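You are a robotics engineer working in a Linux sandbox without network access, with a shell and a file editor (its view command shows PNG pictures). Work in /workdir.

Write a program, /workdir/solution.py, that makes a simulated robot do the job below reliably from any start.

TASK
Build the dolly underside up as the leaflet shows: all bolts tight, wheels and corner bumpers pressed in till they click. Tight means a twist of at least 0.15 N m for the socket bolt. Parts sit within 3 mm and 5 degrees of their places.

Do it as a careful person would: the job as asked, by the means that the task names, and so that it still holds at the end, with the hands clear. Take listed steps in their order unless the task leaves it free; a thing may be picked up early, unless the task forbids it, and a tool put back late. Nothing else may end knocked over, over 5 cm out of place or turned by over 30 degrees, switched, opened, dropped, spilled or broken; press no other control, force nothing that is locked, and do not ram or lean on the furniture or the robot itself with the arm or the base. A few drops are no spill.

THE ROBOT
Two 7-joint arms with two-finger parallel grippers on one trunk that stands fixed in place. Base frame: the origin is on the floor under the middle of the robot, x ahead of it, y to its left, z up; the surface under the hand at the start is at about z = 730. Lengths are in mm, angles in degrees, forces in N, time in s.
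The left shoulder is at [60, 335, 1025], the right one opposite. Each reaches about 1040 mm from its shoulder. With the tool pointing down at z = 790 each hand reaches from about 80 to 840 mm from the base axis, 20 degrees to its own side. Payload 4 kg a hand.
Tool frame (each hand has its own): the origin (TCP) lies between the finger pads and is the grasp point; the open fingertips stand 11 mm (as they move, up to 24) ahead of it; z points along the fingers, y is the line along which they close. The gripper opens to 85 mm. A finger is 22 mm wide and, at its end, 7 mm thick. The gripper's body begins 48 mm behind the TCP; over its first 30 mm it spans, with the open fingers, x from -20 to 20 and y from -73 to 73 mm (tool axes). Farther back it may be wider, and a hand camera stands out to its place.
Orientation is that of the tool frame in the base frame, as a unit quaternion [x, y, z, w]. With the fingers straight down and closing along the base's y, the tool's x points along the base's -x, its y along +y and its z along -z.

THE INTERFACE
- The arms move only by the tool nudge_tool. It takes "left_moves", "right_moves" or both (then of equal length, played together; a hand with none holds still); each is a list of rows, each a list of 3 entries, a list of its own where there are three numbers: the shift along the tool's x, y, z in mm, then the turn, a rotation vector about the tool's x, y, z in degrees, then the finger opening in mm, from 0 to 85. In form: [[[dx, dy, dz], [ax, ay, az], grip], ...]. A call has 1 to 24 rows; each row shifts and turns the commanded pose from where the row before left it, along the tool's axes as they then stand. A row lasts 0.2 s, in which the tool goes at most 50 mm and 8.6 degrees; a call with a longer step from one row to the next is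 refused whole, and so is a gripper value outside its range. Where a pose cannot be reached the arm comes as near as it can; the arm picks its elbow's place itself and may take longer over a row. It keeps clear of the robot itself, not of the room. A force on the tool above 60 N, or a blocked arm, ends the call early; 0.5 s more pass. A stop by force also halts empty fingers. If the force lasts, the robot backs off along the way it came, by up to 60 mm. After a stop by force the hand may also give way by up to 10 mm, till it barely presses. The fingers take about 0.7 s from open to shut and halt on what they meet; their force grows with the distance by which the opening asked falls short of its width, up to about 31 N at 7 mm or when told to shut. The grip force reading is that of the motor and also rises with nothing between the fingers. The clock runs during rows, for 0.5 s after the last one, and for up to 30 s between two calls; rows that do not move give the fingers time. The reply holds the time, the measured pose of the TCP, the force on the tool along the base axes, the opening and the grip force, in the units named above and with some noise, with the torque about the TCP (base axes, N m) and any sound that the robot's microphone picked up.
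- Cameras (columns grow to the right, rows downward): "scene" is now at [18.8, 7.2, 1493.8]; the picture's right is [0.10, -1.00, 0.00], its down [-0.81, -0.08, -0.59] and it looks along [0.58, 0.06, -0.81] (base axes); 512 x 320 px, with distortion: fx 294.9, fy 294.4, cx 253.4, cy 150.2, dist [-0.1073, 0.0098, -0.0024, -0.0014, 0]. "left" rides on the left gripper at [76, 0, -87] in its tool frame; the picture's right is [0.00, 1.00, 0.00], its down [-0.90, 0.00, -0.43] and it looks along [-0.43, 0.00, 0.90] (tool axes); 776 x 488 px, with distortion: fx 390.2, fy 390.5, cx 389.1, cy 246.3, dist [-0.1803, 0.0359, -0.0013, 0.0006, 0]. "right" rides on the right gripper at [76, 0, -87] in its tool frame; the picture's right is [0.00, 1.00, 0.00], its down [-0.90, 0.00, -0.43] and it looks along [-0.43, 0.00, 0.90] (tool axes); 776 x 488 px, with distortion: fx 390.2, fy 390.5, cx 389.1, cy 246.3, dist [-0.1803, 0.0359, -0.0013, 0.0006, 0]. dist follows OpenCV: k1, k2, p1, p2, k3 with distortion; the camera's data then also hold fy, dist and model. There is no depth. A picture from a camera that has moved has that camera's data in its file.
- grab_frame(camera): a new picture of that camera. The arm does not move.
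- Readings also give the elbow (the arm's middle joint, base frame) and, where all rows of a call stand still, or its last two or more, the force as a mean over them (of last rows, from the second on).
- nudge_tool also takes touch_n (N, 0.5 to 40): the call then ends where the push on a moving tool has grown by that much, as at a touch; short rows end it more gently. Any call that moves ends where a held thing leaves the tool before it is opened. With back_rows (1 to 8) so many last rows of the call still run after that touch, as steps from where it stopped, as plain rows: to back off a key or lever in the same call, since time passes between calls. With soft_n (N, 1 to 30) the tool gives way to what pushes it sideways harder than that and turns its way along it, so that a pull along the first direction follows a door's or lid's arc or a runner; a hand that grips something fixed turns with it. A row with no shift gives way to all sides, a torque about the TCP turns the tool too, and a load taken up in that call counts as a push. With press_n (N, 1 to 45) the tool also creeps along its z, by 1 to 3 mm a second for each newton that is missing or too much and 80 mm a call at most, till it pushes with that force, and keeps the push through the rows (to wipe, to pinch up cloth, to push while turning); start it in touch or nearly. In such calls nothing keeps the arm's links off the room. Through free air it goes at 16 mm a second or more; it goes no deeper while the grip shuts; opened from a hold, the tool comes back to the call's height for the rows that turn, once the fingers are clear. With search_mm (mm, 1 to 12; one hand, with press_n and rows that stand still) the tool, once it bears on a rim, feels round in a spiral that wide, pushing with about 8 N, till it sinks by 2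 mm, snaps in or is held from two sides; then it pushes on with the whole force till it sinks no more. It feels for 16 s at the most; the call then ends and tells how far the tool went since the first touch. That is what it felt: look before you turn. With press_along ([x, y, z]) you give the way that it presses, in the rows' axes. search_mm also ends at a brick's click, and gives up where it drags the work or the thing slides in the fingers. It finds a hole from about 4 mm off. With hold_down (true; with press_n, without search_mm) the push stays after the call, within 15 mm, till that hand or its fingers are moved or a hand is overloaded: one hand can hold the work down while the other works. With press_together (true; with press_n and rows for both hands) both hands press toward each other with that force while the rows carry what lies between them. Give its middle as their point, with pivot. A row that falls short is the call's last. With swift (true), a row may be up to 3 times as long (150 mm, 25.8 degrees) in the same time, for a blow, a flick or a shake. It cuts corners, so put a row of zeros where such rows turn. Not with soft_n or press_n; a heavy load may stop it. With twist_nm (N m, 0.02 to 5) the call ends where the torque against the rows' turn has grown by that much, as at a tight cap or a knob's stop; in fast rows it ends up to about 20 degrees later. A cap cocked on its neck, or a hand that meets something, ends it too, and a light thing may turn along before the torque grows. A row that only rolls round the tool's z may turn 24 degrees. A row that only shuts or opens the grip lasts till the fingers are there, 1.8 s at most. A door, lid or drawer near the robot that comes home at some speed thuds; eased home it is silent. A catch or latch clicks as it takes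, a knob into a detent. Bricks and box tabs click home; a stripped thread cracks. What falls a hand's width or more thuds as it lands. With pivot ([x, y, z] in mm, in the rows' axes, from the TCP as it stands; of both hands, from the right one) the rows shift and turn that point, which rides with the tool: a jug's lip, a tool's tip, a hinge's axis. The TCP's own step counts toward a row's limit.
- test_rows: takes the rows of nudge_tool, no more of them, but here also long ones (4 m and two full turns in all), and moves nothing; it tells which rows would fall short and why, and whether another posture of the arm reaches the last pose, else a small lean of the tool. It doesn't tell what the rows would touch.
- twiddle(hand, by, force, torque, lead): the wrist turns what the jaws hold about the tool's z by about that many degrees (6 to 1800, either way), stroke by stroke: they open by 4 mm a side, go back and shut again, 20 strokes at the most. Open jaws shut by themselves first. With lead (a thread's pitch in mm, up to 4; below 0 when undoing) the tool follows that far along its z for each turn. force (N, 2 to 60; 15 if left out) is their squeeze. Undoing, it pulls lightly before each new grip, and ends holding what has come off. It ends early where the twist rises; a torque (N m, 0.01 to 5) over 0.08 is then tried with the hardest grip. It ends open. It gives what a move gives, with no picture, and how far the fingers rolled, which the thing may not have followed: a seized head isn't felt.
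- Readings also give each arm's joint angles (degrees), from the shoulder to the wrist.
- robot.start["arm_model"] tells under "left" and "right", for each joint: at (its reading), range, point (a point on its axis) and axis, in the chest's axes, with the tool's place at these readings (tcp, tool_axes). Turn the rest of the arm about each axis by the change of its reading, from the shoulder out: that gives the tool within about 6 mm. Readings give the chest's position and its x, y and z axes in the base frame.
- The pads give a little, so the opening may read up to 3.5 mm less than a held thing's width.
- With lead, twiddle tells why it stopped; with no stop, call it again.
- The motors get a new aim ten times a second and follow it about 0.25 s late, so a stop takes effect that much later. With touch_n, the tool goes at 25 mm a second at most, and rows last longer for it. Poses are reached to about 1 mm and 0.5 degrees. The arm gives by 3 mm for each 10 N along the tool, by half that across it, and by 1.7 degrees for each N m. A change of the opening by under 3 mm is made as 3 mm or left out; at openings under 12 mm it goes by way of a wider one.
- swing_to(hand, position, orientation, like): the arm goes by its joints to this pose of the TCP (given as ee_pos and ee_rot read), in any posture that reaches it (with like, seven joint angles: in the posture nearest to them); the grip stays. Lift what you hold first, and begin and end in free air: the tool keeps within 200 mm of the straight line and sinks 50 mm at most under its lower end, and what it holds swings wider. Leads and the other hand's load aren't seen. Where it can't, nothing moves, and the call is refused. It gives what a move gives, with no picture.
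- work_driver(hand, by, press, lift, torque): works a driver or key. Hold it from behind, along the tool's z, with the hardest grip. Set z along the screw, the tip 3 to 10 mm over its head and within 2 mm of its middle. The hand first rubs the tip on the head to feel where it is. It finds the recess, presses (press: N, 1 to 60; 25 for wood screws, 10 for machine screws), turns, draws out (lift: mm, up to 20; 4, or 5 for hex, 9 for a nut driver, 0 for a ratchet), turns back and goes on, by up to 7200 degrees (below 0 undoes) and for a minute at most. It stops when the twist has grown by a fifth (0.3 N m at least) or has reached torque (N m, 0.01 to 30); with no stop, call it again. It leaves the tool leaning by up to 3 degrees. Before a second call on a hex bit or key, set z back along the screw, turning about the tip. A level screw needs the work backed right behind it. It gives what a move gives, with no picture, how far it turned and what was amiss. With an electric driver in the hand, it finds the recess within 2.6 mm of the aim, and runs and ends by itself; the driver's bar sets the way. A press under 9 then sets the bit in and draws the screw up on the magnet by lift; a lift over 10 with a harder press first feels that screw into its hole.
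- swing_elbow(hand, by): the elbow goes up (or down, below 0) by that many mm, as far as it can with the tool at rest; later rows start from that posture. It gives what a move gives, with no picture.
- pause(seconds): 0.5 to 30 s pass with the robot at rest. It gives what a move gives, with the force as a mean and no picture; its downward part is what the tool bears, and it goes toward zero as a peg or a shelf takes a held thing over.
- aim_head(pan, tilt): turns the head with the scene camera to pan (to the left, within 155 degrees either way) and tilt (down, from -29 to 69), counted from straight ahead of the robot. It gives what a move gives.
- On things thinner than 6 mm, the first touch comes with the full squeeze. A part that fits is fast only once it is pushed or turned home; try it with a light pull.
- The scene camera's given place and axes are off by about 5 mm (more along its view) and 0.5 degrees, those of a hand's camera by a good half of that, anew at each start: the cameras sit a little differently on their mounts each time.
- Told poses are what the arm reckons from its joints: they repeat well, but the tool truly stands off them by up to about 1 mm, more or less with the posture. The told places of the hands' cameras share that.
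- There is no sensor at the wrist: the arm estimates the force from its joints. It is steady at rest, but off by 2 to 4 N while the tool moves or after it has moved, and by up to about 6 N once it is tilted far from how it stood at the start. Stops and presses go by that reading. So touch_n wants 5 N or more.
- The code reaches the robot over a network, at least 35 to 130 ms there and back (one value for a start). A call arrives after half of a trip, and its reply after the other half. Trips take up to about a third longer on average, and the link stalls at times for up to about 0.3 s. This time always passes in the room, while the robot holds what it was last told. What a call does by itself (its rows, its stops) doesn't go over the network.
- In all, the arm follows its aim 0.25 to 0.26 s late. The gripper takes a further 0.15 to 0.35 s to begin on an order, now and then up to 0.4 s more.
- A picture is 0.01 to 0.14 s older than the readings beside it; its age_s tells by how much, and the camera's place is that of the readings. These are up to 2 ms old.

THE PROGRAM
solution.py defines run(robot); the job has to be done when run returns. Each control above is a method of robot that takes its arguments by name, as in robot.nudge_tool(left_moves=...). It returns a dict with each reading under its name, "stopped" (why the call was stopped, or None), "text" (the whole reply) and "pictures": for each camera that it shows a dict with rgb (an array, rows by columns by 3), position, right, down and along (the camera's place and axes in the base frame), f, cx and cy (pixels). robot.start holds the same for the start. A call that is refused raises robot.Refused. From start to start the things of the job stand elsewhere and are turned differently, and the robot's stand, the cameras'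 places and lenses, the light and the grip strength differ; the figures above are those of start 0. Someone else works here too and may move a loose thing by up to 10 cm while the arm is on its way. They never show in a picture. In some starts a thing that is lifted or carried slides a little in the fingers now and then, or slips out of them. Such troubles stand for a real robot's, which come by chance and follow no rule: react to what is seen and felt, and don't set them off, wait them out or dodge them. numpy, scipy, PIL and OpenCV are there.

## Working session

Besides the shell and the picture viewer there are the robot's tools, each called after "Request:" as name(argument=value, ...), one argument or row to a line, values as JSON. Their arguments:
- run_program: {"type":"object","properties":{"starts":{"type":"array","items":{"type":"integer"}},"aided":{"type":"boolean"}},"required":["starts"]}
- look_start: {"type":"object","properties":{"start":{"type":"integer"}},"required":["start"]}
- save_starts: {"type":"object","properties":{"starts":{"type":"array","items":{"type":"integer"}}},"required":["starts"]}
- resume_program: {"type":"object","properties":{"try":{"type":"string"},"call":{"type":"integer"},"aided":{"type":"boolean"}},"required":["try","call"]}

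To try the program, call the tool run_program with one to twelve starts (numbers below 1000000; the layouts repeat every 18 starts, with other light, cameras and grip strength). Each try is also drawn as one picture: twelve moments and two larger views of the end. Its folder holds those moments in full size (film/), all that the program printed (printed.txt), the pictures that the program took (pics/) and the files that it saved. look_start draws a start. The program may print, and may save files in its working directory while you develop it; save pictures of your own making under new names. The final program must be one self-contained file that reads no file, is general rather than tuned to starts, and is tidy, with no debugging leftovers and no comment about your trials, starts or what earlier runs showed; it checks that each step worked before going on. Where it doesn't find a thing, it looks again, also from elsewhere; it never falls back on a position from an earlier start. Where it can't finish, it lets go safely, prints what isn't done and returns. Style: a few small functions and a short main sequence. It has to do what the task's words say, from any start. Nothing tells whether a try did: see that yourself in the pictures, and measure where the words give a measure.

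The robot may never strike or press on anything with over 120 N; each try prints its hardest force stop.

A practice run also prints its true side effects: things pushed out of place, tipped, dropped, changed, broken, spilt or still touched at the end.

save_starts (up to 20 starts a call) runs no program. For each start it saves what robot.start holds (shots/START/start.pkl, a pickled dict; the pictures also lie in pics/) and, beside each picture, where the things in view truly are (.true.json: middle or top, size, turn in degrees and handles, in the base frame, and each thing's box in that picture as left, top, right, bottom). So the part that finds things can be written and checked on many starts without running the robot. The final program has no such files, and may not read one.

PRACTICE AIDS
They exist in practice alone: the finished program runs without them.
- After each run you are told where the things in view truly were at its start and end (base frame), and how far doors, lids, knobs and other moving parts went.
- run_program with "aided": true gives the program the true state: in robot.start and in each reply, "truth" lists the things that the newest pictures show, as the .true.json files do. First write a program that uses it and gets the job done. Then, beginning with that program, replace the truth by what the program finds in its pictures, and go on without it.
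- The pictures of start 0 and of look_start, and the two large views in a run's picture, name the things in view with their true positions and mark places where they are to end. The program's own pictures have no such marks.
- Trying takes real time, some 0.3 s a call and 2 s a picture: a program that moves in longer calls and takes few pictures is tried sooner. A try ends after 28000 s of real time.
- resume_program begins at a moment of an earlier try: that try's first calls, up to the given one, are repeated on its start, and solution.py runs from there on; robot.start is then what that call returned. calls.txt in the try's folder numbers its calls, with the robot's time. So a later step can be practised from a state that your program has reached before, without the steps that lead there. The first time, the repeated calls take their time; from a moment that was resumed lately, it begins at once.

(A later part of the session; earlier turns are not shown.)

```bash
cd /workdir; cat src/d_arm.py src/e_kinds.py src/f_find.py
```

```text
# ---------------------------------------------------------------- arms

DOWN = turn(180 * Y)
SWIVELS = np.array([30, 20, 40, 10, 50])
PARKED_ARM = Shape(box((50, 500), (-120, 120), (1000, 1480)))


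def spin(axis, angles):
    return Rotation.from_rotvec(np.reshape(angles, (-1, 1)) * axis).as_matrix().reshape(np.shape(angles) + (3, 3))


def wrap(degrees):
    return (degrees + 180) % 360 - 180


def glide(start, end, extra_turn=0):
    """Poses from start to end, close together: the TCP goes straight while the tool leans over and rolls evenly."""
    axis = np.cross(start[:3, 2], end[:3, 2])
    lean = unit(axis) * angle(start[:3, 2], end[:3, 2])
    roll = turn_of(inverse(turn(lean) @ start) @ end)[2] + extra_turn
    way = step_between(start, end)[:3]
    count = 3 * int(0.999 + max(length(way) / 44, length(np.r_[lean, roll]) / 16))
    return [nudged(start, np.r_[way, lean] * share) @ turn(Z * roll * share) for share in np.linspace(0, 1, count + 1)]


class Arm:
    """One arm with its gripper and camera."""

    def __init__(self, robot, side):
        self.robot, self.side, self.sign = robot, side, 1 if side == 'left' else -1
        model = robot.start['arm_model'][side]
        joints = np.array(model['point'] + [model['tcp']]) + robot.start['chest position']
        self.shoulder, self.links = joints[1], length(np.diff(joints[1::2], axis=0))
        self.limits = np.array(model['range'])
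        self.clicks = 0
        self.note(robot.start)
        self.grip = min(self.opening, 85)
        self.lens = inverse(self.pose) @ View(robot.start['pictures'][side]).told
        self.lens_error, self.mat, self.load = np.eye(4), None, None
        self.parking = shift(400, 500 * self.sign, 1030) @ turn(40 * self.sign * Z) @ DOWN
        self.stretched = shift(700, 560 * self.sign, 1130) @ DOWN @ turn(-60 * Y)
        self.other_arm = Thing(PARKED_ARM, shift(-500 * self.sign * Y))

    def note(self, reply):
        self.pose = shift(reply[self.side + '_ee_pos'])
        self.pose[:3, :3] = Rotation.from_quat(reply[self.side + '_ee_rot']).as_matrix()
        self.opening = reply[self.side + '_grip_width']
        self.joints = np.array(reply[self.side + '_joint angles'])
        self.clicks += any(sound in reply['text'] for sound in ('snap', 'click'))
        return reply

    def look(self):
        view = View(self.robot.grab_frame(camera=self.side)['pictures'][self.side], self)
        self.pose = view.tool
        return view

    def postures(self, poses):
        """The joint angles that reach each pose, one set for every swivel of the elbow."""
        upper, fore, hand = self.links
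        poses = np.asarray(poses)[..., None, :, :]
        wrist = poses[..., :3, 3] - hand * poses[..., :3, 2] - self.shoulder
        span = length(wrist)[..., None].clip(abs(upper - fore) + 1, upper + fore - 0.01)
        ahead = unit(wrist)
        left = unit(np.cross(Z, ahead))
        swivel = np.radians(SWIVELS)[:, None]
        along = (upper ** 2 - fore ** 2 + span ** 2) / (2 * span)
        elbow = along * ahead + np.sqrt(upper ** 2 - along ** 2) * (
            np.cos(swivel) * np.cross(ahead, left) + np.sin(swivel) * self.sign * left)
        link, angles = np.eye(3), []
        for direction in (elbow, ahead * span - elbow, poses[..., :3, 2]):
            local = np.einsum('...ji,...j->...i', link, unit(direction))
            angles += [np.arctan2(local[..., 1], local[..., 0]), np.arccos(local[..., 2].clip(-1, 1))]
            link = link @ spin(Z, angles[-2]) @ spin(Y, angles[-1])
        local = np.einsum('...ji,...j->...i', link, -poses[..., :3, 0])
        joints = np.degrees(np.stack(angles + [np.arctan2(local[..., 1], local[..., 0])], -1))
        return joints * (-self.sign, 1, self.sign, 1, self.sign, 1, self.sign)

    def posture(self, poses):
        """The easiest joint angles for each pose, and by how many degrees they keep from any end or straight joint."""
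        joints = self.postures(poses)
        gaps = np.minimum(joints - self.limits[:, 0], self.limits[:, 1] - joints)
        gaps = np.minimum(gaps.min(-1), np.minimum(joints[..., 3] - 12, joints[..., 5] - 5)) - abs(SWIVELS - 30) / 4
        best = np.minimum(gaps, 25).argmax(-1)[..., None, None]
        return np.take_along_axis(joints, best, -2)[..., 0, :], gaps.max(-1)

    def rows(self, poses, stride=45, turning=8.4):
        rows, start = [], self.pose
        for pose in poses:
            step = inverse(start) @ pose
            count = int(0.999 + max(length(step[:3, 3]) / stride, length(turn_of(step)) / turning))
            part = turn_of(step) / max(count, 1)
            rows += [[(turn(-i * part)[:3, :3] @ step[:3, 3] / count).tolist(), part.tolist(), float(self.grip)]
                     for i in range(count)]
            start = pose
        return rows

    def still(self, count=1):
        return [[[0, 0, 0], [0, 0, 0], float(self.grip)]] * count

    def nudge(self, rows, **options):
        return self.note(self.robot.nudge_tool(**{self.side + '_moves': rows}, **options))

    def follow(self, *poses, stride=45):
        rows = self.rows(poses, stride) + self.still()
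        for first in range(0, len(rows), 24):
            stopped = self.nudge(rows[first:first + 24])['stopped']
            if stopped:
                raise Trouble(stopped)

    def feel(self, goal, force=10):
        """Goes gently toward a goal till something pushes back, and tells how far short it is left."""
        self.nudge(self.rows([goal], 4)[:23] + self.still(), touch_n=force)
        return length(step_between(self.pose, goal)[:3])

    def press(self, force, *way, **options):
        """Presses straight down, sliding along the way if one is given."""
        rows, down = self.rows(way) + self.still(4), (-self.pose[2, :3]).tolist()
        self.nudge(self.still(20 - len(rows)) + rows, press_n=force, press_along=down, **options)

    def can_follow(self, poses):
        rows = self.rows(poses[::-1][::len(poses) // 20 + 1][::-1], 1000, 90) + self.still()
        return 'fall short' not in self.robot.test_rows(**{self.side + '_moves': rows})['text']

    def swing(self, pose, like=None):
        """Goes by the joints to a pose, in the given posture or else an easy one. That may take a few tries."""
        postures = [self.posture(pose)[0]] * 3 + list(self.postures(pose)[:3]) if like is None else [like] * 3
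        for joints in postures:
            try:
                return self.note(self.robot.swing_to(
                    hand=self.side, position=pose[:3, 3].tolist(), like=joints.tolist(),
                    orientation=Rotation.from_matrix(pose[:3, :3]).as_quat().tolist()))
            except self.robot.Refused as refusal:
                trouble = Trouble(refusal)
        raise trouble

    def flipped(self):
        """Whether the forearm has rolled over and the wrist bends backward, as it may after a steep lean."""
        return self.joints[5] < 0 and abs(self.joints[4]) > 90

    def unwind(self):
        """Parks the arm in its usual posture. A flipped wrist only comes back by way of being stretched out."""
        if self.joints[5] < 0:
            self.swing(self.parking, self.joints)
            self.swing(self.stretched, self.joints)
            self.swing(self.stretched)
        self.swing(self.parking)

        self.grip = opening
        self.nudge(self.still())

    def holds_something(self):
        return self.opening > max(self.grip + 1, 2.5)

    def at(self, pose):
        miss = step_between(self.pose, pose)
        return length(miss[:3]) < 8 and length(miss[3:]) < 3

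    def in_reach(self, pose):
        """The pose, drawn toward the shoulder if the elbow would be nearly straight there."""
        wrist = pose[:3, 3] - self.links[2] * pose[:3, 2] - self.shoulder
        excess = length(wrist[:2]) - np.sqrt(max((self.links[:2].sum() - 12) ** 2 - wrist[2] ** 2, 0))
        return shift(-max(excess, 0) * unit(wrist * (1, 1, 0))) @ pose

    def route(self, goal, height, farthest, rounding=0.5):
        """Three legs at a height: back to x = farthest, across with the roll that the wrist has room for, and out.

        Where it is unclear which way round that roll should go, a greater rounding favours the long way.
        """
        start, end = (raised(pose, height - pose[2, 3]) for pose in (self.pose, goal))
        first, last = (shift(min(farthest - pose[0, 3], 0) * X) @ pose for pose in (start, end))
        rolls = self.postures(glide(first, last))[:, 0, 6]
        missing = self.posture(goal)[0][6] - self.joints[6] - wrap(np.diff(rolls)).sum()
        turns = self.sign * np.sign(missing) * int(abs(missing) / 360 + rounding)
        legs = glide(start, first), glide(first, last, 360 * turns), glide(last, end)
        return [[self.in_reach(pose) for pose in leg] for leg in legs]


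# ---------------------------------------------------------------- the four kinds of part

Hold = namedtuple('Hold', 'pose width flaw')


def headings(*leans):
    """Turns: each lean (a rotation vector) at so many headings."""
    return np.array([turn(Z * 360 * i / count) @ turn(lean) for lean, count in leans for i in range(count)])


def holds(point, width, leans, offsets, depths, turns, flaw=0):
    """Poses of a part in the tool frame: the tool leans, and a point of the part is offset and deep on the pads."""
    return [Hold(shift(x, 0, fingertip(width) - depth) @ turn((180 + lean) * Y) @ turned @ shift(-np.array(point)),
                 width, flaw + abs(x) / 7 + (max(depths) - depth) / 3)
            for lean in leans for x in offsets for depth in depths for turned in turns]


def face_holds(radius, width):
    """Holds on the two faces of a disc, so far from its axis."""
    return holds((radius, 0, 0), width, [0], (-5, 0, 5), [7, 3], [turn(90 * X) @ turn(90 * Z)], 3)


class Kind:
    """What the program knows of one kind of part.

    name, shape  what it is called and looks like
    colour       its test of lightness, redness and blueness against the mat
    sure, match  the least sureness that counts as seeing it loose, and the least fit in the hand or at its seat
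    extent       how far beyond and beside the deck's middle it may lie or roll
    rests        ways it may lie, the usual ones first
    spins        turns that leave it unchanged
    holds        ways to grip it
    tumbles      ways to set it down so that it falls over, or lies handier than before
    fuss         the cost of each degree of a steep lean of the tool when picking it up
    seat         its place on the deck at a corner
    entry, push  how far it goes in, and with what force
    stands       ways it may stand at its seat before it is made fast
    play, tilt   how far it may then stand proud, and lean
    """
    match, fuss, tilt, extent = 0.45, 0, 12, (230, 570)

    def __init__(self, **facts):
        vars(self).update(facts)
        self.holds = [hold for hold in self.holds if self.fits_between_fingers(hold)]

    def fits_between_fingers(self, hold):
        balls = hand_balls(hold.width + 3)
        return self.shape.gaps(carry(inverse(hold.pose), balls[:, :3]), balls[:, 3]).min() > 0


AS_IT_IS, BOTH_ENDS, ACROSS = headings((0 * X, 1)), headings((0 * X, 2)), headings((0 * X, 4))[1::2]
ROUND, BOTH_FACES = headings((0 * X, 24)), headings((0 * X, 24), (180 * X, 24))
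ANY_WAY = headings(*[(lean * unit(way), 18)
                     for lean, count in ((18, 6), (36, 10), (60, 12), (85, 14), (110, 12), (135, 10), (160, 5))
                     for way in ring(1, 0, corners=count)])
DISC_RESTS = [headings((0 * X, 1), (25 * X, 8), (50 * X, 12), (85 * X, 12))]
FORKS = Kind(
    name='fork', shape=FORK, sure=0.52, spins=AS_IT_IS, entry=POCKET_DEPTH, push=10, play=2.5, tilt=2.2,
    colour=lambda light, red, blue: (red + blue > 0.075) & (abs(red - blue + 0.03) < 0.1) & (light > -0.8),
    rests=[headings((0 * X, 30)),
           headings((99 * X, 20), (-99 * X, 20), (-104 * Y, 20), (139 * Y, 20), (25 * Y, 20), (-25 * Y, 20)), ANY_WAY],
    holds=holds((FORK_EARS, 0, 28), 31, range(-70, 71, 10), [0], [13, 10], BOTH_ENDS)
    + holds((FORK_EARS, 0, 33), 27, (-55, -45, -35, 35, 45, 55), [0], [12], ACROSS, 2)
    + holds((0, 0, PLATE / 2), 44, range(45, 316, 15), (-8, 8), [7], AS_IT_IS, 4)
    + holds((FORK_HOLE - 3, 0, PLATE / 2), PLATE, range(-180, 181, 15), [0], [0], [turn(90 * X)], 4),
    tumbles=[25 * Y, -25 * Y, -104 * Y, 99 * X, -99 * X],
    stands=[np.eye(4), shift(5 * Z)] + [shift(2.5 * Z) @ turn(lean) for lean in (6.5 * X, -6.5 * X, 3.5 * Y, -3.5 * Y)],
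    seat=lambda corner: shift(*POCKET * corner, -POCKET_DEPTH) @ turn(-90 * corner[1] * Z))
BOLTS = Kind(
    name='bolt', shape=BOLT, sure=0.66, match=0.58, spins=ROUND, fuss=0.2,
    entry=SHANK - THREAD, push=8, play=4.5, tilt=30,
    colour=lambda light, red, blue: (light < -1) & (red < 0.3),
    rests=[headings((79 * X, 20), (45 * X, 10), (120 * X, 12), (180 * X, 1)),
           headings((25 * X, 10), (60 * X, 16), (100 * X, 16), (140 * X, 12))],
    holds=holds((0, 0, HEAD / 2), 13, range(-65, 66, 10), (-7.5, -6, -3, 0, 3, 6, 7.5), [4.5, 3.2], AS_IT_IS)
    + holds((0, 0, HEAD / 2), 13, np.outer((-1, 1), range(80, 141, 15)).flat, (-6, 0, 6), [4], AS_IT_IS)
    + holds((0, 0, -11), 8, range(75, 286, 15), (-4, 0, 4), [6, 2.5], AS_IT_IS)
    + holds((0, 0, -4), 26, [0], (-9, -5, 0, 5, 9), [4], headings((79 * Y, 18)), 2),
    tumbles=[120 * X, 45 * X],
    stands=[shift(-depth * Z) for depth in (0, THREAD / 2, THREAD)]
    + list(shift(-THREAD * Z) @ headings((22 * X, 8)) @ shift(THREAD * Z)),
    seat=lambda corner: FORKS.seat(corner) @ shift(FORK_HOLE, 0, PLATE + THREAD))
WHEELS = Kind(
    name='wheel', shape=WHEEL, sure=0.75, spins=BOTH_FACES, entry=EAR_TOP - AXLE_SEAT + 24, push=10, play=8,
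    colour=lambda light, red, blue: red > 0.55, extent=(450, 660), rests=DISC_RESTS,
    holds=holds((0, 0, 0), 50, range(-90, 91, 15), (-4, 0, 4), [8], AS_IT_IS) + face_holds(18, 20),
    tumbles=[30 * X, 60 * X],
    stands=[np.eye(4), shift(4 * Y)],
    seat=lambda corner: FORKS.seat(corner) @ shift(FORK_EARS, 0, AXLE_SEAT) @ turn(90 * X))
BUMPERS = Kind(
    name='bumper', shape=BUMPER, sure=0.7, spins=BOTH_FACES, entry=PIN_HEIGHT, push=16, play=9,
    colour=lambda light, red, blue: blue < -0.45, extent=(450, 660), rests=DISC_RESTS,
    holds=holds((0, 0, 0), 34, range(-90, 91, 15), (-6, 0, 6), [5.5, 3], AS_IT_IS) + face_holds(11, 16),
    tumbles=[30 * X, 60 * X],
    stands=[shift(height * Z) for height in (0, 4, 8)],
    seat=lambda corner: shift(*PIN * corner, 8))
KINDS = [FORKS, BOLTS, WHEELS, BUMPERS]


# ---------------------------------------------------------------- finding the parts

DOUBT = 0.12  # a finding that is no surer than this above its kind's least is checked


def ground_level(points):
    """The height of the deck, mat or table under points given in the deck's frame."""
    on_mat = (abs(points[..., :2] - (-40, 0)) < (185, 450)).all(-1)
    return np.select([(abs(points[..., :2]) < (110, 155)).all(-1), on_mat], [0, MAT_TOP], TABLE_TOP)


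def laid(shape, rest, spot):
    """The pose of a shape that lies on a spot, turned by rest."""
    pose = shift(spot) @ rest @ shift(-shape.middle)
    return raised(pose, spot[2] - carry(pose, shape.corners)[:, 2].min())


def settled(shape, pose, deck, views):
    """The pose slid along the line of sight till the shape just rests on the mat or table, if it nearly does."""
    corners = carry(inverse(deck) @ pose, shape.corners)
    gap = 0.2 + TABLE.gaps(corners, np.zeros(len(corners))).min()
    sight = sum(unit(view.eye - pose[:3, 3]) for view in views)
    return shift(-gap * sight / sight[2]) @ pose if -4 < gap < (0 if shape is WHEEL else 3) else pose


def likely_spots(kind, deck, leaflet, views, others, thorough):
    """Places on the table beside the other things, and the share of the views that hint at a part there."""
    beyond, beside = (180, 480) if thorough else kind.extent
    xs, known = np.arange(-234, beyond, 3), others + [Thing(TABLE, deck), leaflet]
    places = box(xs, np.arange(-beside, beside, 3), [0])
    places[:, 2] = ground_level(places)
    placed = carry(raised(deck, 7), places)
    grid, hits, looks = placed.reshape(len(xs), -1, 3), 0, 0.5
    for view in views:
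        free = view.sees(grid) & ~leaflet.hides(placed, view.eye).reshape(len(xs), -1)
        seen, pixels = cv2.erode(free.astype(np.uint8), np.ones((3, 3))) > 0, view.pixels(grid)
        hints = view.strange(pixels, known) if thorough else view.tinted(pixels, kind.colour)
        hits, looks = hits + (seen & hints), looks + seen
    shares = cv2.GaussianBlur(hits / looks, (0, 0), kind.shape.radius / (7.5 if thorough else 9)).ravel()
    for other in others:
        gaps = other.shape.gaps(carry(inverse(other.pose), placed), np.zeros(len(placed)))
        shares[gaps < (15 if other.shape is WHEEL else 2)] = 0
    return carry(deck, places), shares


def edge_maps(view, spot, reach, tolerance):
    """Round a spot of the picture, how surely an edge of each of six directions lies within the tolerance."""
    half, grown = int(1.3 * reach / view.grain(spot)), 2 * round(tolerance / view.grain(spot) / 2) + 1
    corner = view.pixels(spot).round() - half
    pixels = corner + np.moveaxis(np.indices((2 * half, 2 * half))[::-1], 0, -1)
    colours = sample(view.colours, pixels)
    down, right = np.gradient(colours, axis=(0, 1)) / (colours[..., :1] + 20)
    changes = np.array([length(np.cos(a) * right + np.sin(a) * down) for a in np.arange(6) * np.pi / 6], np.float32)
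    maps = changes ** 2 / (changes ** 2 + FAINT ** 2) * (changes / changes.max(0).clip(1e-6)) ** 8
    maps = np.where(view.shows(pixels), maps, 0.2)
    return corner, np.array([cv2.dilate(m, np.ones((grown, grown))) for m in maps])


def guesses(shape, rests, spot, views, thorough):
    """The ways of lying near a spot whose outlines agree best with the views."""
    span, height, count = (11, 20, 8) if thorough else (7, 10, 4)
    step = 1 + shape.radius / 25
    offsets = box(*[np.arange(-span, span + 1) * step] * 2, np.arange(-1, height, 4.5))
    maps = [edge_maps(view, spot, shape.radius + 1.7 * span * step, 1.3 * step) for view in views]
    moves = [view.pixels(spot + offsets) - view.pixels(spot) for view in views]
    rated = []
    for rest in rests:
        pose, scores, total = laid(shape, rest, spot), 0, 1
        for view, move, (corner, image) in zip(views, moves, maps):
            _, pixels, normals = view.outline(shape, pose, spacing=shape.radius / 12 / view.grain(spot))
            u, v = np.clip(pixels + move[:, None] - corner + 0.5, 0, image.shape[1] - 1).astype(int).T
            directions = np.round(np.arctan2(normals[:, 1], normals[:, 0]) * 6 / np.pi).astype(int) % 6
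            scores, total = scores + image[directions[:, None], v, u].sum(0), total + len(pixels)
        rated.append((scores.max() / total, shift(offsets[scores.argmax()]) @ pose))
    return [pose for _, pose in sorted(rated, key=lambda entry: -entry[0])[:count]]


def colour_match(kind, pose, views, others):
    """The share of the outline that is in sight and has the kind's colour on just one side."""
    borders, total = 0, 5
    for view in views:
        _, pixels, normals = view.outline(kind.shape, pose, others)
        total += len(view.outline(kind.shape, pose)[0])
        if len(pixels):
            sides = view.tinted(np.array([pixels + 2.5 * normals, pixels - 2.5 * normals]), kind.colour)
            borders += np.logical_xor(*sides).sum()
    return borders / total


def nearest_views(views, spot):
    return sorted((view for view in views if view.sees(spot)), key=lambda view: view.grain(spot))[:4]


def surest(findings):
    return max(findings, key=lambda finding: finding[0])


def recognise(kind, guess, deck, views, others):
    """How sure it is that a part lies about as guessed, and that part."""
    pose, match = locate(kind.shape, guess, views, (4, 4, 4, 12, 12, 12), others)
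    overlap = max(-room([pose], kind.shape.balls, others)[0] - 1.5, 0)
    sureness = match + colour_match(kind, pose, views, others) / 2 - overlap / 20
    return sureness, Thing(kind.shape, settled(kind.shape, pose, deck, views))


def identify(kind, spot, deck, views, others, thorough=False):
    """How sure it is that a part lies near a spot, and that part."""
    views = nearest_views(views, spot + 8 * Z)
    found = [(0, None)]
    for rests in kind.rests[:3 if thorough else 2] if len(views) > 1 else []:
        for guess in guesses(kind.shape, rests, spot, views[:3], thorough):
            found.append(recognise(kind, guess, deck, views, others))
        sureness, part = surest(found)
        if sureness < (0.15 if thorough else 0.3):
            break
        found.append(recognise(kind, part.pose, deck, views, others))
        if sureness > kind.sure + 0.2:
            break
    return surest(found)


def search(kind, count, deck, leaflet, views, others, thorough):
    """Up to so many parts of a kind that the views show beside the other things, each with how sure that is.

    A quick search goes by the kind's colour; a thorough one by edges that nothing else accounts for.
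    """
    places, shares = likely_spots(kind, deck, leaflet, views, others, thorough)
    found = []
    for _ in range(count + 3 if thorough else 14):
        if shares.max() < 0.12 or sum(sureness > kind.sure + DOUBT for sureness, _ in found) >= count:
            break
        spot = places[shares.argmax()]
        sureness, part = identify(kind, spot, deck, views, others, thorough)
        shares[length(places - spot) < kind.shape.radius * 0.7 + 6] = 0
        if sureness > kind.sure:
            found = distinct(found + [(sureness, part)], others)
            shares[length(places - part.middle) < kind.shape.radius + 4] = 0
    return found[:count]


def distinct(findings, others):
    """The findings, surest first, without those that lie where a surer one or another of their kind does."""
    kept = []
    for sureness, part in sorted(findings, key=lambda finding: -finding[0]):
        rivals = [other for other in others + [other for _, other in kept] if other.shape is part.shape]
        if all(length(other.middle - part.middle) > 0.85 * part.shape.radius for other in rivals):
            kept.append((sureness, part))
    return kept
```

```bash
cd /workdir; cat src/g_bench.py src/h_plan.py; cat dev/plain.py dev/resume.py dev/mk.sh dev/wrap.py dev/ed.py
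```

```text
# ---------------------------------------------------------------- the bench and the way across it

DECK_LEVEL = 760  # the height of the deck's upper face
DECK_MATCH = 0.35  # the least fit that counts as seeing the deck
TRUNK = Thing(Shape(box((-200, 130), (-420, 420), (600, 1150))), np.eye(4))
STATIONS = [(25, 370, 185, 60, -5), (-25, 370, 200, 90, -5), (-80, 420, 170, 110, 25), (-100, 190, 205, 0, 10),
            (-110, 50, 180, 0, -5), (-70, 0, 130, 0, -30), (-40, 70, 140, 75, 25), (-20, 20, 160, 160, 25)]


def find_deck(view):
    """A first guess of the deck's pose from the head camera: four light pockets in a dark face."""
    def grid(half):
        return np.stack(np.meshgrid(*[np.arange(-half, half + 1, 4)] * 2, [0], indexing='ij'), -1)[:, :, 0]

    ground, best = grid(500) + (600, 0, DECK_LEVEL), (-np.inf,)
    light = np.log(np.maximum(sample(view.colours, view.pixels(ground))[..., 0], 0) + 15)
    for yaw in range(-45, 46, 3):
        spots = abs(carry(turn(-yaw * Z), grid(200)))[..., :2]
        pockets, face = (abs(spots - POCKET) < (22, 41)).all(-1), (spots < (106, 150)).all(-1)
        pattern = ((pockets - pockets.sum() / face.sum()) * face).astype(np.float32)
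        scores = cv2.matchTemplate(light, pattern, cv2.TM_CCORR) / np.square(pattern).sum()
        if scores.max() > best[0]:
            best = scores.max(), shift(ground.reshape(-1, 3)[np.ravel_multi_index(
                np.unravel_index(scores.argmax(), scores.shape), ground.shape[:2])] + (200, 200, 0)) @ turn(yaw * Z)
    if best[0] < 0.4:
        raise Trouble('the deck is not in sight')
    return best[1]


def find_leaflet(guess, views, step, counts):
    """The leaflet, where its outline is most clearly lighter inside; up to so many steps in x, y and yaw off."""
    corners = SHEET[[0, 1, 3, 2]]
    outline = np.linspace(corners, np.roll(corners, 1, 0), 25).reshape(-1, 3)
    offsets, inward = step * box(*[range(-n, n + 1) for n in counts]), step * (corners.mean(0) - outline) / 250
    poses, contrast = np.array([guess @ shift(x, y, 0) @ turn(yaw / 3 * Z) for x, y, yaw in offsets]), 0
    for view in views:
        inner, outer = carry(poses, outline + inward), carry(poses, outline - inward)
        lighter = (view.logs(view.pixels(inner)) - view.logs(view.pixels(outer)))[..., 2]
        contrast += (lighter.clip(-0.5, 0.5) * view.sees(inner) * view.sees(outer)).sum(1)
    return Thing(LEAFLET, poses[contrast.argmax()])


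def calibrate(arm, deck, views):
    """Finds how the arm's camera sits on its mount, corrects the views by that, and gives the deck's pose."""
    def model(step, view):
        return view.pose @ inverse(view.pose @ nudged(np.eye(4), step[6:])) @ nudged(deck, step[:6])

    error = arm.lens_error
    for reach in (16, 6, 2):
        step, match = fit(DECK, views[3:], model, [20, 20, 0.02, 0.02, 0.02, 5, 3, 3, 6, 0.4, 0.4, 0.4], reach)
        deck, error = nudged(deck, step[:6]), error @ nudged(np.eye(4), step[6:])
        for view in views:
            view.pose = view.told @ error
    if match < DECK_MATCH:
        raise Trouble('the deck was not recognised')
    arm.lens_error = error
    return deck


class Bench:
    """The arms, and what is known to stand on the table."""

    def __init__(self, robot):
        self.robot, self.arms = robot, [Arm(robot, side) for side in ('left', 'right')]
        self.deck, self.leaflet, self.loose, self.fitted, self.done = None, None, [], {}, set()
        self.last_grasp, self.bad_grasps = np.eye(4), []

    def to_do(self):
        return [step for step in itertools.product(KINDS, CORNERS) if step not in self.done]

    def fixtures(self, *shapes):
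        return [Thing(shape, self.deck.pose) for shape in shapes]

    def parts(self, *without):
        return [thing for thing in self.loose + list(self.fitted.values()) if thing not in without]

    def obstacles(self, *without):
        return self.fixtures(TABLE, DECK, JIG) + [self.leaflet, TRUNK] + self.parts(*without)

    def screens(self, spot, *without):
        """The things that may hide what lies at a spot."""
        return self.fixtures(JIG) + [thing for thing in self.parts(*without) if length(thing.middle - spot) < 170]

    def seat(self, kind, corner):
        return self.deck.pose @ kind.seat(corner)

    def clicks(self):
        return sum(arm.clicks for arm in self.arms)

    def park(self, arm):
        """Takes an arm aside, and turns its shoulder back if a reach across has flipped it."""
        if not arm.at(arm.parking):
            self.move(arm, arm.parking)
            if arm.joints[1] < 5:
                arm.unwind()

    def travel(self, arm, goal, *near):
        """Takes the tool to a goal, with the other arm out of the way."""
        for other in self.arms:
            if other is not arm:
                self.park(other)
        self.move(arm, goal, *near)

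    def free_route(self, arm, goal, near, rounding):
        """The route that keeps best clear of everything while it stays low and direct."""
        balls = hand_balls(max(arm.grip, arm.opening))
        if arm.load:
            dots = arm.load.shape.balls
            balls = np.vstack([balls, np.c_[carry(arm.load.pose, dots[:, :3]), dots[:, 3]]])
        things = [thing for thing in self.obstacles(*near) if thing is not self.leaflet]
        margins = (things + [arm.other_arm], 10), ([self.leaflet], 10), (near, 4)
        detours = sorted((rise / 20 + back / 50, rise, back) for rise in range(0, 200, 15) for back in (0, 130))
        best, height = (np.inf, None), max(arm.pose[2, 3], goal[2, 3])
        for detour, rise, back in detours:
            if detour < best[0]:
                legs = arm.route(goal, height + rise, self.deck.pose[0, 3] + 20 if back else np.inf, rounding)
                poses = sum(legs, [])
                flaw = detour + sum(max(margin - room(poses, balls, group).min(), 0) for group, margin in margins)
                best = min(best, (flaw, legs), key=lambda entry: entry[0])
        return [pose for leg in best[1] for pose in leg[::3]] + [goal]

    def move(self, arm, goal, *near):
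        """Goes by a free route, or high up by the joints where the arm can't follow one or is left flipped.

        An arm that holds something can't turn its wrist back, and has to stay flipped till it has let go.
        """
        routes = (self.free_route(arm, goal, near, rounding) for rounding in (0.25, 0.75))
        arm.follow(*next(filter(arm.can_follow, routes), []))
        if not arm.at(goal) or (arm.flipped() and not arm.load):
            deck = self.deck.pose
            back, _, out = arm.route(goal, max(arm.pose[2, 3], goal[2, 3], deck[2, 3] + 200), deck[0, 3] - 20)
            arm.follow(*back[::3])
            try:
                arm.swing(out[0])
            except Trouble:
                if not arm.load:
                    arm.unwind()
                arm.swing(out[0], arm.joints if arm.load else None)
            arm.follow(*out[::3], goal)

    def look(self, arm):
        """A picture from the arm's camera, with the colour that the mat has in it."""
        view, spots = arm.look(), carry(self.deck.pose, BARE_MAT)
        spots = spots[view.sees(spots)]
        if len(spots) > 60 or arm.mat is None:
            arm.mat = np.median(view.logs(view.pixels(spots[None]))[0], 0)
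        view.mat = arm.mat
        return view

    def tour(self, arm, stations, jitter=0):
        """Pictures from stations over the deck: place (mirrored for the right arm), heading and lean."""
        views, arm.grip = [], 85
        for x, y, z, heading, lean in stations:
            place = self.deck.pose @ shift(x - jitter, (y + jitter) * arm.sign, z)
            goal = arm.in_reach(place @ turn(heading * arm.sign * Z) @ DOWN @ turn(lean * Y))
            if arm.posture(goal)[1] > 3:
                self.travel(arm, goal)
                views.append(self.look(arm))
        return views

    def first_tour(self):
        """Finds deck and leaflet, and calibrates both hand cameras on the deck; gives the pictures taken on the way."""
        for arm in self.arms:
            arm.swing(arm.parking)
        head_view = View(self.robot.grab_frame(camera='scene')['pictures']['scene'])
        self.deck = Thing(DECK, find_deck(head_view))
        self.leaflet = find_leaflet(self.deck.pose @ shift(215, 0, TABLE_TOP), [head_view], 10, (7, 16, 6))
        views, decks = [], []
        for arm in self.arms:
            seen = self.tour(arm, STATIONS)
            self.deck.pose = calibrate(arm, self.deck.pose, seen)
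            views += seen
            decks.append(self.deck.pose)
        self.deck.pose = nudged(decks[0], step_between(*decks) / 2)
        for step, counts in ((4, (5, 5, 2)), (2, (2, 2, 2))):
            self.leaflet = find_leaflet(self.leaflet.pose, views, step, counts)
        return views

    def set_up(self):
        """Finds the deck and the parts; where that fails it looks again, with the head aimed elsewhere."""
        for pan in (0, 15, -15, 0):
            try:
                return self.take_stock(self.first_tour())
            except Trouble as trouble:
                print('Looking again:', trouble)
                self.robot.aim_head(pan=pan, tilt=50)
        raise Trouble('the deck was not found')

    def survey(self, jitter):
        return [view for arm in self.arms for view in self.tour(arm, STATIONS[:7], jitter)]

    def seated(self, kind, corner, views):
        """The part's pose if the views show it in its seat, home or not yet, else None."""
        seat = self.seat(kind, corner)
        others = self.screens(seat[:3, 3], self.fitted.get((kind, corner))) + [Thing(DECK, self.deck.pose, -1)]
        fits = [locate(kind.shape, seat @ stand, views, (2, 2, 2, 3, 3, 3), others) for stand in kind.stands]
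        pose, match = max(fits, key=lambda entry: entry[1] * (length(step_between(seat, entry[0])[:3]) < 12))
        miss, lean = step_between(seat, pose), angle(seat[:3, 2], pose[:3, 2])
        if match > kind.match and length(miss[:2]) < 4.5 + lean / 10 and miss[2] < kind.play and lean < kind.tilt:
            return pose

    def follow_deck(self, views):
        """Finds the deck anew, in case it has been pushed; what is fitted goes with it."""
        views = nearest_views(views, self.deck.middle)
        for offset in sorted(box(*[range(-100, 101, 20)] * 2, [0]), key=length):
            pose = shift(offset) @ self.deck.pose
            for slack in (12, 12, 2):
                slacks = slack, slack, 0.02, 0.02, 0.02, slack / 3
                pose, match = locate(DECK, pose, views, slacks, self.fitted.values())
            if match > DECK_MATCH:
                break
        change = pose @ inverse(self.deck.pose)
        if match > DECK_MATCH and length(step_between(self.deck.pose, pose) * (1, 1, 1, 3, 3, 3)) > 3:
            for thing in [self.deck, *self.fitted.values()]:
                thing.pose = change @ thing.pose

    def take_stock(self, views):
        """Finds the loose parts; if one is missing, it looks again from elsewhere."""
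        if not self.find_parts(views):
            self.find_parts(views + self.survey(45))

    def find_parts(self, views):
        """Tells whether all parts are there. What a quick search leaves in doubt is sought thoroughly."""
        fixtures = self.fixtures(JIG) + [Thing(DECK, raised(self.deck.pose, -3))]
        self.loose, doubtful = [], {}
        for thorough, kind in itertools.product((False, True), (WHEELS, BUMPERS, FORKS, BOLTS)):
            missing = len(CORNERS) - sum(part.shape is kind.shape for part in self.parts())
            if missing > 0:
                found = search(kind, missing, self.deck.pose, self.leaflet, views, fixtures + self.parts(), thorough)
                found = distinct(found + doubtful.get(kind, []), self.parts())[:missing]
                self.loose += [part for sureness, part in found if thorough or sureness > kind.sure + DOUBT]
                doubtful[kind] = found
        return len(self.parts()) >= len(KINDS) * len(CORNERS)


# ---------------------------------------------------------------- choosing arm and hold

Plan = namedtuple('Plan', 'cost arm part hold grasp target')
AWKWARD = 14  # a plan that costs more is weighed against roundabout ones


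def opening_for(width):
    return width + min(4 + width / 4, 14)


def lifted(tools, height):
    """Tool poses raised the way by which open fingers slide off a part."""
    across, out = tools[..., :3, 1], tools.copy()
    out[..., :3, 3] += height * unit(Z - across * across[..., 2:])
    return out


def spun(kind, pose):
    """All poses in which the part looks as at this one, among them those with a level y axis."""
    if len(kind.spins) > 1 and abs(pose[2, 2]) < 0.98:
        pose = frame(pose[:3, 3], pose[:3, 2], np.cross(Z, pose[:3, 2]))
    return pose @ kind.spins


def all_spun(kind, poses):
    return np.concatenate([spun(kind, pose) for pose in poses])


def awkwardness(arm, tools, width, things):
    """How ill the hand fits at each pose, open and shut to that width; infinite where it can't go."""
    costs = np.full(len(tools), np.inf)
    chosen = np.flatnonzero((tools[:, 2, 2] < -0.3) & (abs(tools[:, 2, 1]) < 0.55))
    if len(chosen):
        leeway = arm.posture([tools[chosen], lifted(tools[chosen], 20)])[1].min(0)
        chosen, leeway = chosen[leeway > 4], leeway[leeway > 4]
        shut = hand_balls(width)
        balls = np.vstack([hand_balls(opening_for(width)), shut[shut[:, 3] < 4]])
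        gaps = np.array([room(tools[chosen], balls, group) for group in (things[:1], things[1:] + [arm.other_arm])])
        tightness = (4 / gaps.clip(0.3) + 10 * (0.5 - gaps).clip(0)).sum(0)
        lean = 2 * (1 + tools[chosen, 2, 2]) + 6 * abs(tools[chosen, 2, 1])
        flaws = tightness + lean + 25 / leeway + (-arm.sign * tools[chosen, 1, 3] - 300).clip(0) / 30
        costs[chosen] = np.where(gaps.min(0) > -1, flaws, np.inf)
    return costs


def easiest(arm, holds, poses, things, turning=0.1):
    """For each hold, the least awkward of the part's poses and its cost; turning the tool costs too."""
    tools = poses @ inverse(np.array([hold.pose for hold in holds]))[:, None]
    costs = turning * length((tools - arm.pose)[..., :3, :3].reshape(len(holds), -1, 9))
    widths = np.array([hold.width for hold in holds])
    for width in set(widths):
        alike = widths == width
        costs[alike] += awkwardness(arm, tools[alike].reshape(-1, 4, 4), width, things).reshape(-1, len(poses))
    return poses[costs.argmin(1)], costs.min(1)


def handiest(bench, arm, poses):
    """Of the poses, the one that what the arm holds is brought to most easily, or None."""
    best, costs = easiest(arm, [Hold(arm.load.pose, arm.opening, 0)], poses, bench.obstacles(), 1)
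    return best[0] if np.isfinite(costs[0]) else None


def plan_carry(bench, arms, kind, part, targets, turning=0.1):
    """The best way for one of the arms to bring a part to one of the target poses, or None."""
    things, plans = bench.obstacles(part), []
    for arm in arms:
        starts, costs = easiest(arm, kind.holds, spun(kind, part.pose), things, turning)
        usable = np.flatnonzero(np.isfinite(costs))
        holds = [kind.holds[i] for i in usable]
        for i, hold, end, cost in zip(usable, holds, *easiest(arm, holds, targets, things, 0)) if holds else []:
            grasp = starts[i] @ inverse(hold.pose)
            failures = sum(length(step_between(grasp, other)) < 30 for other in bench.bad_grasps)
            cost += costs[i] + hold.flaw + 2 * failures + kind.fuss * max(angle(grasp[:3, 2], -Z) - 15, 0)
            plans.append(Plan(cost, arm, part, hold, grasp, end))
    return cheapest(plan for plan in plans if np.isfinite(plan.cost))


def cheapest(plans):
    return min(filter(None, plans), key=lambda plan: plan.cost, default=None)


def resting_places(bench, part, rest, hub=(520, 0), turns=ROUND[::3]):
    """Poses in which the part, turned by rest, could lie on the mat: on roomy spots near the hub first."""
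    spots = carry(bench.deck.pose, BARE_MAT[(abs(BARE_MAT[:, :2] + (40, 0)) < (150, 400)).all(1)])
    ball = np.array([[0, 0, 0, part.shape.radius + 22]])
    merits = room([shift(spot) for spot in spots], ball, bench.obstacles(part)[1:])
    merits -= length(spots[:, :2] - hub) / 15 + 30 * (length(spots - part.middle) < 40)
    places = []
    for _ in range(4):
        spot = spots[merits.argmax()]
        merits[length(spots - spot) < 120] = -np.inf
        places += [laid(part.shape, heading @ rest, spot) for heading in turns]
    return places


def plan_relay(bench, kind, part, seats):
    """A way to lay the part down where it is easily taken to its seat from, at the cost of the harder leg; or None."""
    places, plans = resting_places(bench, part, kind.rests[0][0]), []
    first = plan_carry(bench, bench.arms, kind, part, all_spun(kind, places))
    for place in places if first else []:
        onward = plan_carry(bench, bench.arms, kind, Thing(kind.shape, place), seats)
        plan = onward and plan_carry(bench, bench.arms, kind, part, spun(kind, place))
        if plan:
            plans.append(plan._replace(cost=max(plan.cost, onward.cost) + 3))
            if plans[-1].cost < max(first.cost + 4, AWKWARD):
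                break
    return cheapest(plans)


def plan_tumble(bench, kind, part):
    """A way to get the part into the open when it can't well be laid down the usual way up; or None."""
    plans = []
    for rank, rest in enumerate([*map(turn, kind.tumbles), part.attitude]):
        plan = plan_carry(bench, bench.arms, kind, part, all_spun(kind, resting_places(bench, part, rest)))
        plans.append(plan and plan._replace(cost=plan.cost + 8 + 2 * rank))
    return cheapest(plans)


def plan_any(bench, kind, part, seats):
    """The best way to get a part to its seat, by way of the mat if going straight there is awkward; or None."""
    plan = plan_carry(bench, bench.arms, kind, part, seats)
    if not plan or plan.cost > AWKWARD:
        plan = cheapest([plan, plan_relay(bench, kind, part, seats)])
    if not plan or plan.cost > 1.5 * AWKWARD:
        plan = cheapest([plan, plan_tumble(bench, kind, part)])
    return plan


def overhead(bench, point, opening, things, fuss):
    """The arm and tool pose that best bring the fingertips onto a point; fuss is the cost of each degree of lean."""
    leans, options = np.repeat((0, 2, 3, 4, 5, 6, 8, 12, 16, 22, 30), len(ROUND)), []
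    for arm in bench.arms:
        outward = unit(np.cross(point - arm.shoulder, Z))
        turns = [turn(lean * outward) @ roll for lean, roll in zip(leans, itertools.cycle(ROUND))]
        tools = shift(point) @ turns @ DOWN @ shift(-fingertip(opening) * Z)
        tools[:, 2, 3] += 11 * np.sin(np.radians(leans))
        turning = length((tools - arm.pose)[:, :3, :3].reshape(-1, 9))
        costs = awkwardness(arm, tools, opening, things) + fuss * leans + turning / 5
        options.append((costs.min() + 0.5 * arm.at(arm.parking), arm, tools[costs.argmin()]))
    cost, arm, tool = min(options, key=lambda option: option[0])
    if not np.isfinite(cost):
        raise Trouble('no hand can get over that place')
    return arm, tool
exec(open('/workdir/dev/lib.py').read())
class Plain:
    """Offline access to a try of the clean build: pictures only."""
    def __init__(s,run,like):
        s.dir=f'/workdir/runs/{run}'; s.start=load_rec(like)[0]
        s.grabs=[int(l.split()[0]) for l in open(s.dir+'/calls.txt') if 'grab' in l]
        s.files=sorted((f for f in glob.glob(s.dir+'/pics/*.png') if '/000_' not in f),key=lambda f:int(os.path.basename(f).split('_')[0]))
        s.B=B=Bench(types.SimpleNamespace(start=s.start)); hv=View(s.pic(s.grabs[0])[1]); B.deck=Thing(DECK,find_deck(hv))
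        B.leaflet=find_leaflet(B.deck.pose@shift(215,0,TABLE_TOP),[hv],10,(7,16,6)); decks=[]; s.first=[]; g=s.grabs[1:]
        for a in B.arms:
            ns=[]
            while s.pic(g[0])[0]==a.side and len(ns)<8: ns.append(g.pop(0))
            V=[s.view(n) for n in ns]; B.deck.pose=calibrate(a,B.deck.pose,V); decks.append(B.deck.pose); s.first+=V
        B.deck.pose=nudged(decks[0],step_between(*decks)/2); s.decks=decks
        for a in ((4,(5,5,2)),(2,(2,2,2))): B.leaflet=find_leaflet(B.leaflet.pose,s.first,*a)
    def pic(s,n):
        f=s.files[s.grabs.index(n)]; return f[:-4].split('_')[-1],dict(json.load(open(f[:-4]+'.json')),rgb=cv2.imread(f)[:,:,::-1].copy())
    def view(s,n,opening=85):
        side,p=s.pic(n); a=s.B.arms[side=='right']; a.opening=opening
        a.robot=types.SimpleNamespace(grab_frame=lambda camera:{'pictures':{camera:p}}); v=s.B.look(a); v.key=n,side; return v
    def shots(s,lo,hi): return [n for n in s.grabs if lo<=n<=hi]
# resume.py RUN CALL [extra.py]: builds a solution.py that takes up the state of a recorded try
import sys,pickle,glob,base64,os,numpy as np
sys.path.insert(0,'/workdir/dev'); from rec import load
run,n=sys.argv[1],int(sys.argv[2]); R=load(run); d=f'/workdir/runs/{run}'
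m=max(k for k in (int(f.split('state')[-1][:-4]) for f in glob.glob(d+'/state*.pkl')) if k<=n)
st=pickle.load(open(f'{d}/state{m}.pkl','rb')); st['start']={k:v for k,v in R[0].items() if k!='truth'}
if 'leaflet' not in st:
    import subprocess; st['leaflet']=np.array(eval(subprocess.check_output(['python','-c',f"exec(open('/workdir/dev/lib.py').read());print(Run('{run}').bench(100).leaflet.pose.tolist())"])))
for p in st['start']['pictures'].values(): p['rgb']=np.zeros((8,8,3),np.uint8)
open('/workdir/dev/_res.py','w').write(f'''
import base64
_ST=pickle.loads(base64.b64decode({base64.b64encode(pickle.dumps(st))!r}))
_spy=Spy.__init__
def _init(s,robot): _spy(s,robot); s.now=robot.start; s.start=_ST['start']
Spy.__init__=_init
def _restore(B):
    KN={{k.name:k for k in KINDS}}; B.deck=Thing(DECK,_ST['deck']); B.leaflet=Thing(LEAFLET,_ST['leaflet'])
    B.loose=[Thing(KN[k].shape,p) for k,p in _ST['loose']]; B.fitted={{(KN[k],c):Thing(KN[k].shape,p) for (k,c),p in _ST['fitted'].items()}}; B.done={{(KN[k],c) for k,c in _ST['done']}}
    now=B.robot.pause(seconds=0.5)
    for a,x in zip(B.arms,_ST['arms']): a.lens,a.lens_error,a.mat,_=x; a.note(now); a.grip=min(a.opening,85)
Bench.set_up=_restore
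_install=install
def install(bench,kind,corner):
    if (kind,corner) not in bench.done: _install(bench,kind,corner)
''')
os.system('/workdir/dev/mk.sh dev/_res.py '+' '.join(sys.argv[3:])); print('state',m)
#!/bin/bash
cd /workdir; cat src/*.py dev/wrap.py $@ > solution.py; python -c "import solution"


# ======== development wrapper
import pickle, time, os, traceback, types
np.set_printoptions(precision=1, suppress=True, linewidth=200)
_L = types.SimpleNamespace(f=None, n=0, clock=0, depth=0, bench=None, rec=None)
def log(*a):
    print(f'[{_L.n} {_L.clock:.0f}]' + ' ' * _L.depth, *a, file=_L.f, flush=True)
def _p(T): return f'{T[:3,3]}'
class Spy:
    def __init__(s, robot): s.r, s.start, s.Refused = robot, robot.start, robot.Refused
    def __getattr__(s, name):
        def call(**k):
            _L.n += 1
            try: d = getattr(s.r, name)(**k)
            except s.Refused as e:
                log('REFUSED', name, e)
                if _L.rec: pickle.dump((name, k, str(e)), _L.rec); _L.rec.flush()
                raise
            if _L.rec:
                c = dict(d); c['pictures'] = {a: {x: y for x, y in b.items() if x != 'rgb'} for a, b in d.get('pictures', {}).items()}
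                pickle.dump((name, k, c), _L.rec); _L.rec.flush()
            _L.clock = d.get('clock', _L.clock)
            side = k.get('hand') or ('left' if 'left_moves' in k else 'right')
            skip = ('clock', 'left_', 'right_', 'left joints', 'right joints', 'chest', 'head pan')
            extra = ' | '.join(l for l in d['text'].split('\n') if l and not l.startswith(skip)).replace('the commanded pose now lies on the row\'s line, as far along as the tool got', '')
            if name == 'test_rows':
                if 'fall short' in d['text']: log('test_rows', d['text'][:200].replace('\n', ' '))
            elif name != 'grab_frame' and (extra or name != 'nudge_tool' or 'press_n' in k):
                log(name, side, {a: b for a, b in k.items() if a in ('press_n', 'search_mm', 'touch_n', 'by')}, d[side + '_ee_pos'], 'F', d[side + '_wrist_force'], 'w', d[side + '_grip_width'], extra)
            return d
        return call
def _nm(x):
    if isinstance(x, Kind): return x.name
    if isinstance(x, Arm): return x.side
    if isinstance(x, Plan): return f'Plan({x.arm.side} {x.cost:.1f} at {x.part.middle} tilt {angle(x.grasp[:3,2],-Z):.0f}>{angle((x.target@inverse(x.hold.pose))[:3,2],-Z):.0f} w{x.hold.width} hold {x.hold.pose[:3,3]} to {_p(x.target)})'
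    if isinstance(x, Thing): return f'{x.middle}/{angle(x.pose[:3,2],Z):.0f}'
    if isinstance(x, np.ndarray): return _p(x) if x.shape == (4, 4) else ''
    if isinstance(x, (float, np.floating)): return f'{x:.2f}'
    if isinstance(x, tuple): return '(' + ','.join(map(_nm, x)) + ')'
    return str(x) if isinstance(x, (int, bool, str, type(None), np.bool_)) else ''
def _trace(owner, name, enter=True):
    f = owner[name] if isinstance(owner, dict) else getattr(owner, name)
    def g(*a, **k):
        if name == 'install': _dump(a[0])
        if enter: log('>', name, *filter(None, map(_nm, a)))
        _L.depth += 1
        try: r = f(*a, **k)
        except Trouble as t:
            if not getattr(t, 'told', 0): log('TROUBLE', t); t.told = 1
            raise
        finally: _L.depth -= 1
        if name == 'examine': log('<', name, _nm(a[2]))
        elif name == 'take_stock': log('stock', ' '.join(next(k.name[:2] for k in KINDS if k.shape is p.shape) + _nm(p) for p in a[0].loose))
        elif name == 'pick': log('<', name, 'w', a[1].arm.opening, 'miss', a[1].arm.load.pose[:3,3] - a[1].hold.pose[:3,3])
        elif name == 'seated':
            m, p = max(_L.fits, key=lambda e: e[0]); log('< seated', a[1].name, r is not None, len(a[3]), f'{m:.2f}', step_between(a[0].seat(a[1], a[2]), p), ' '.join(f'{m:.2f}' for m, _ in _L.fits)); _L.fits = []
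        elif name == 'calibrate': log('<', name, _nm(r), step_between(np.eye(4), a[0].lens_error))
        elif r is not None or not enter: log('<', name, _nm(r))
        return r
    if isinstance(owner, dict): owner[name] = g
    else: setattr(owner, name, g)
for _n in 'install examine pick lay_down put_in tighten click_home recover press_on take_aim'.split():
    if _n in globals(): _trace(globals(), _n)
for _n in 'choose calibrate identify'.split(): _trace(globals(), _n, False)
for _n in 'take_stock seated'.split(): _trace(Bench, _n, False)
_locate = locate
def locate(shape, pose, views, slack, others=(), axes=np.eye(4)):
    p, m = _locate(shape, pose, views, slack, others, axes)
    if slack[0] == 2: _L.fits = getattr(_L, 'fits', []) + [(m, p)]
    if slack[0] == 2.5: _L.held = getattr(_L, 'held', []) + [m]
    if slack[0] == 1.5: log('locate', {FORK: 'fork', BOLT: 'bolt', WHEEL: 'wheel', BUMPER: 'bumper', DECK: 'deck'}[shape], f'{m:.2f}', step_between(inverse(axes) @ pose @ shift(shape.middle), inverse(axes) @ p @ shift(shape.middle)))
    return p, m
_see = see_load
def see_load(arm, kind, view):
    before, _L.held = arm.load.pose @ shift(kind.shape.middle), []
    try: _see(arm, kind, view)
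    finally: log('held', kind.name, f'{_L.held[0]:.2f} {max(_L.held):.2f}', step_between(before, arm.load.pose @ shift(kind.shape.middle)))
def _dump(b):
    _L.bench = b; nm = lambda t: next(k.name for k in KINDS if k.shape is t.shape)
    if _L.rec: pickle.dump(dict(deck=b.deck.pose, leaflet=b.leaflet.pose, loose=[(nm(t), t.pose) for t in b.loose], fitted={(k.name, c): t.pose for (k, c), t in b.fitted.items()},
        done={(k.name, c) for k, c in b.done}, arms=[(a.lens, a.lens_error, a.mat, a.grip) for a in b.arms], start=b.robot.start if _L.n < 90 else None), open(f'state{_L.n}.pkl', 'wb'))
_run = run
def run(robot):
    _L.f = open('log.txt', 'w'); _L.rec = open('rec.pkl', 'wb'); pickle.dump(robot.start, _L.rec)
    t = time.time()
    try: _run(Spy(robot))
    except Exception: traceback.print_exc(file=_L.f); _L.f.flush(); print(traceback.format_exc()[-600:])
    print(f'clock {_L.clock:.0f} calls {_L.n} cpu {time.process_time():.0f} real {time.time()-t:.0f}')
import re
def sub(f,a,b):
    f='/workdir/src/'+f; import glob; f=glob.glob(f+'*')[0]
    s=open(f).read(); assert s.count(a)==1,(f,a,s.count(a)); open(f,'w').write(s.replace(a,b))
def redef(f,name,new):
    """replace a top-level function or a method"""
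    import glob; f=glob.glob('/workdir/src/'+f+'*')[0]; s=open(f).read()
    m=re.search(r'^( *)def '+name+r'\(',s,re.M); assert m,name
    ind=len(m[1]); e=re.search(r'\n+(?= {0,%d}\S)|\n*\Z'%ind,s[m.end():])
    open(f,'w').write(s[:m.start()]+new.strip('\n')+s[m.end()+e.start():])
```

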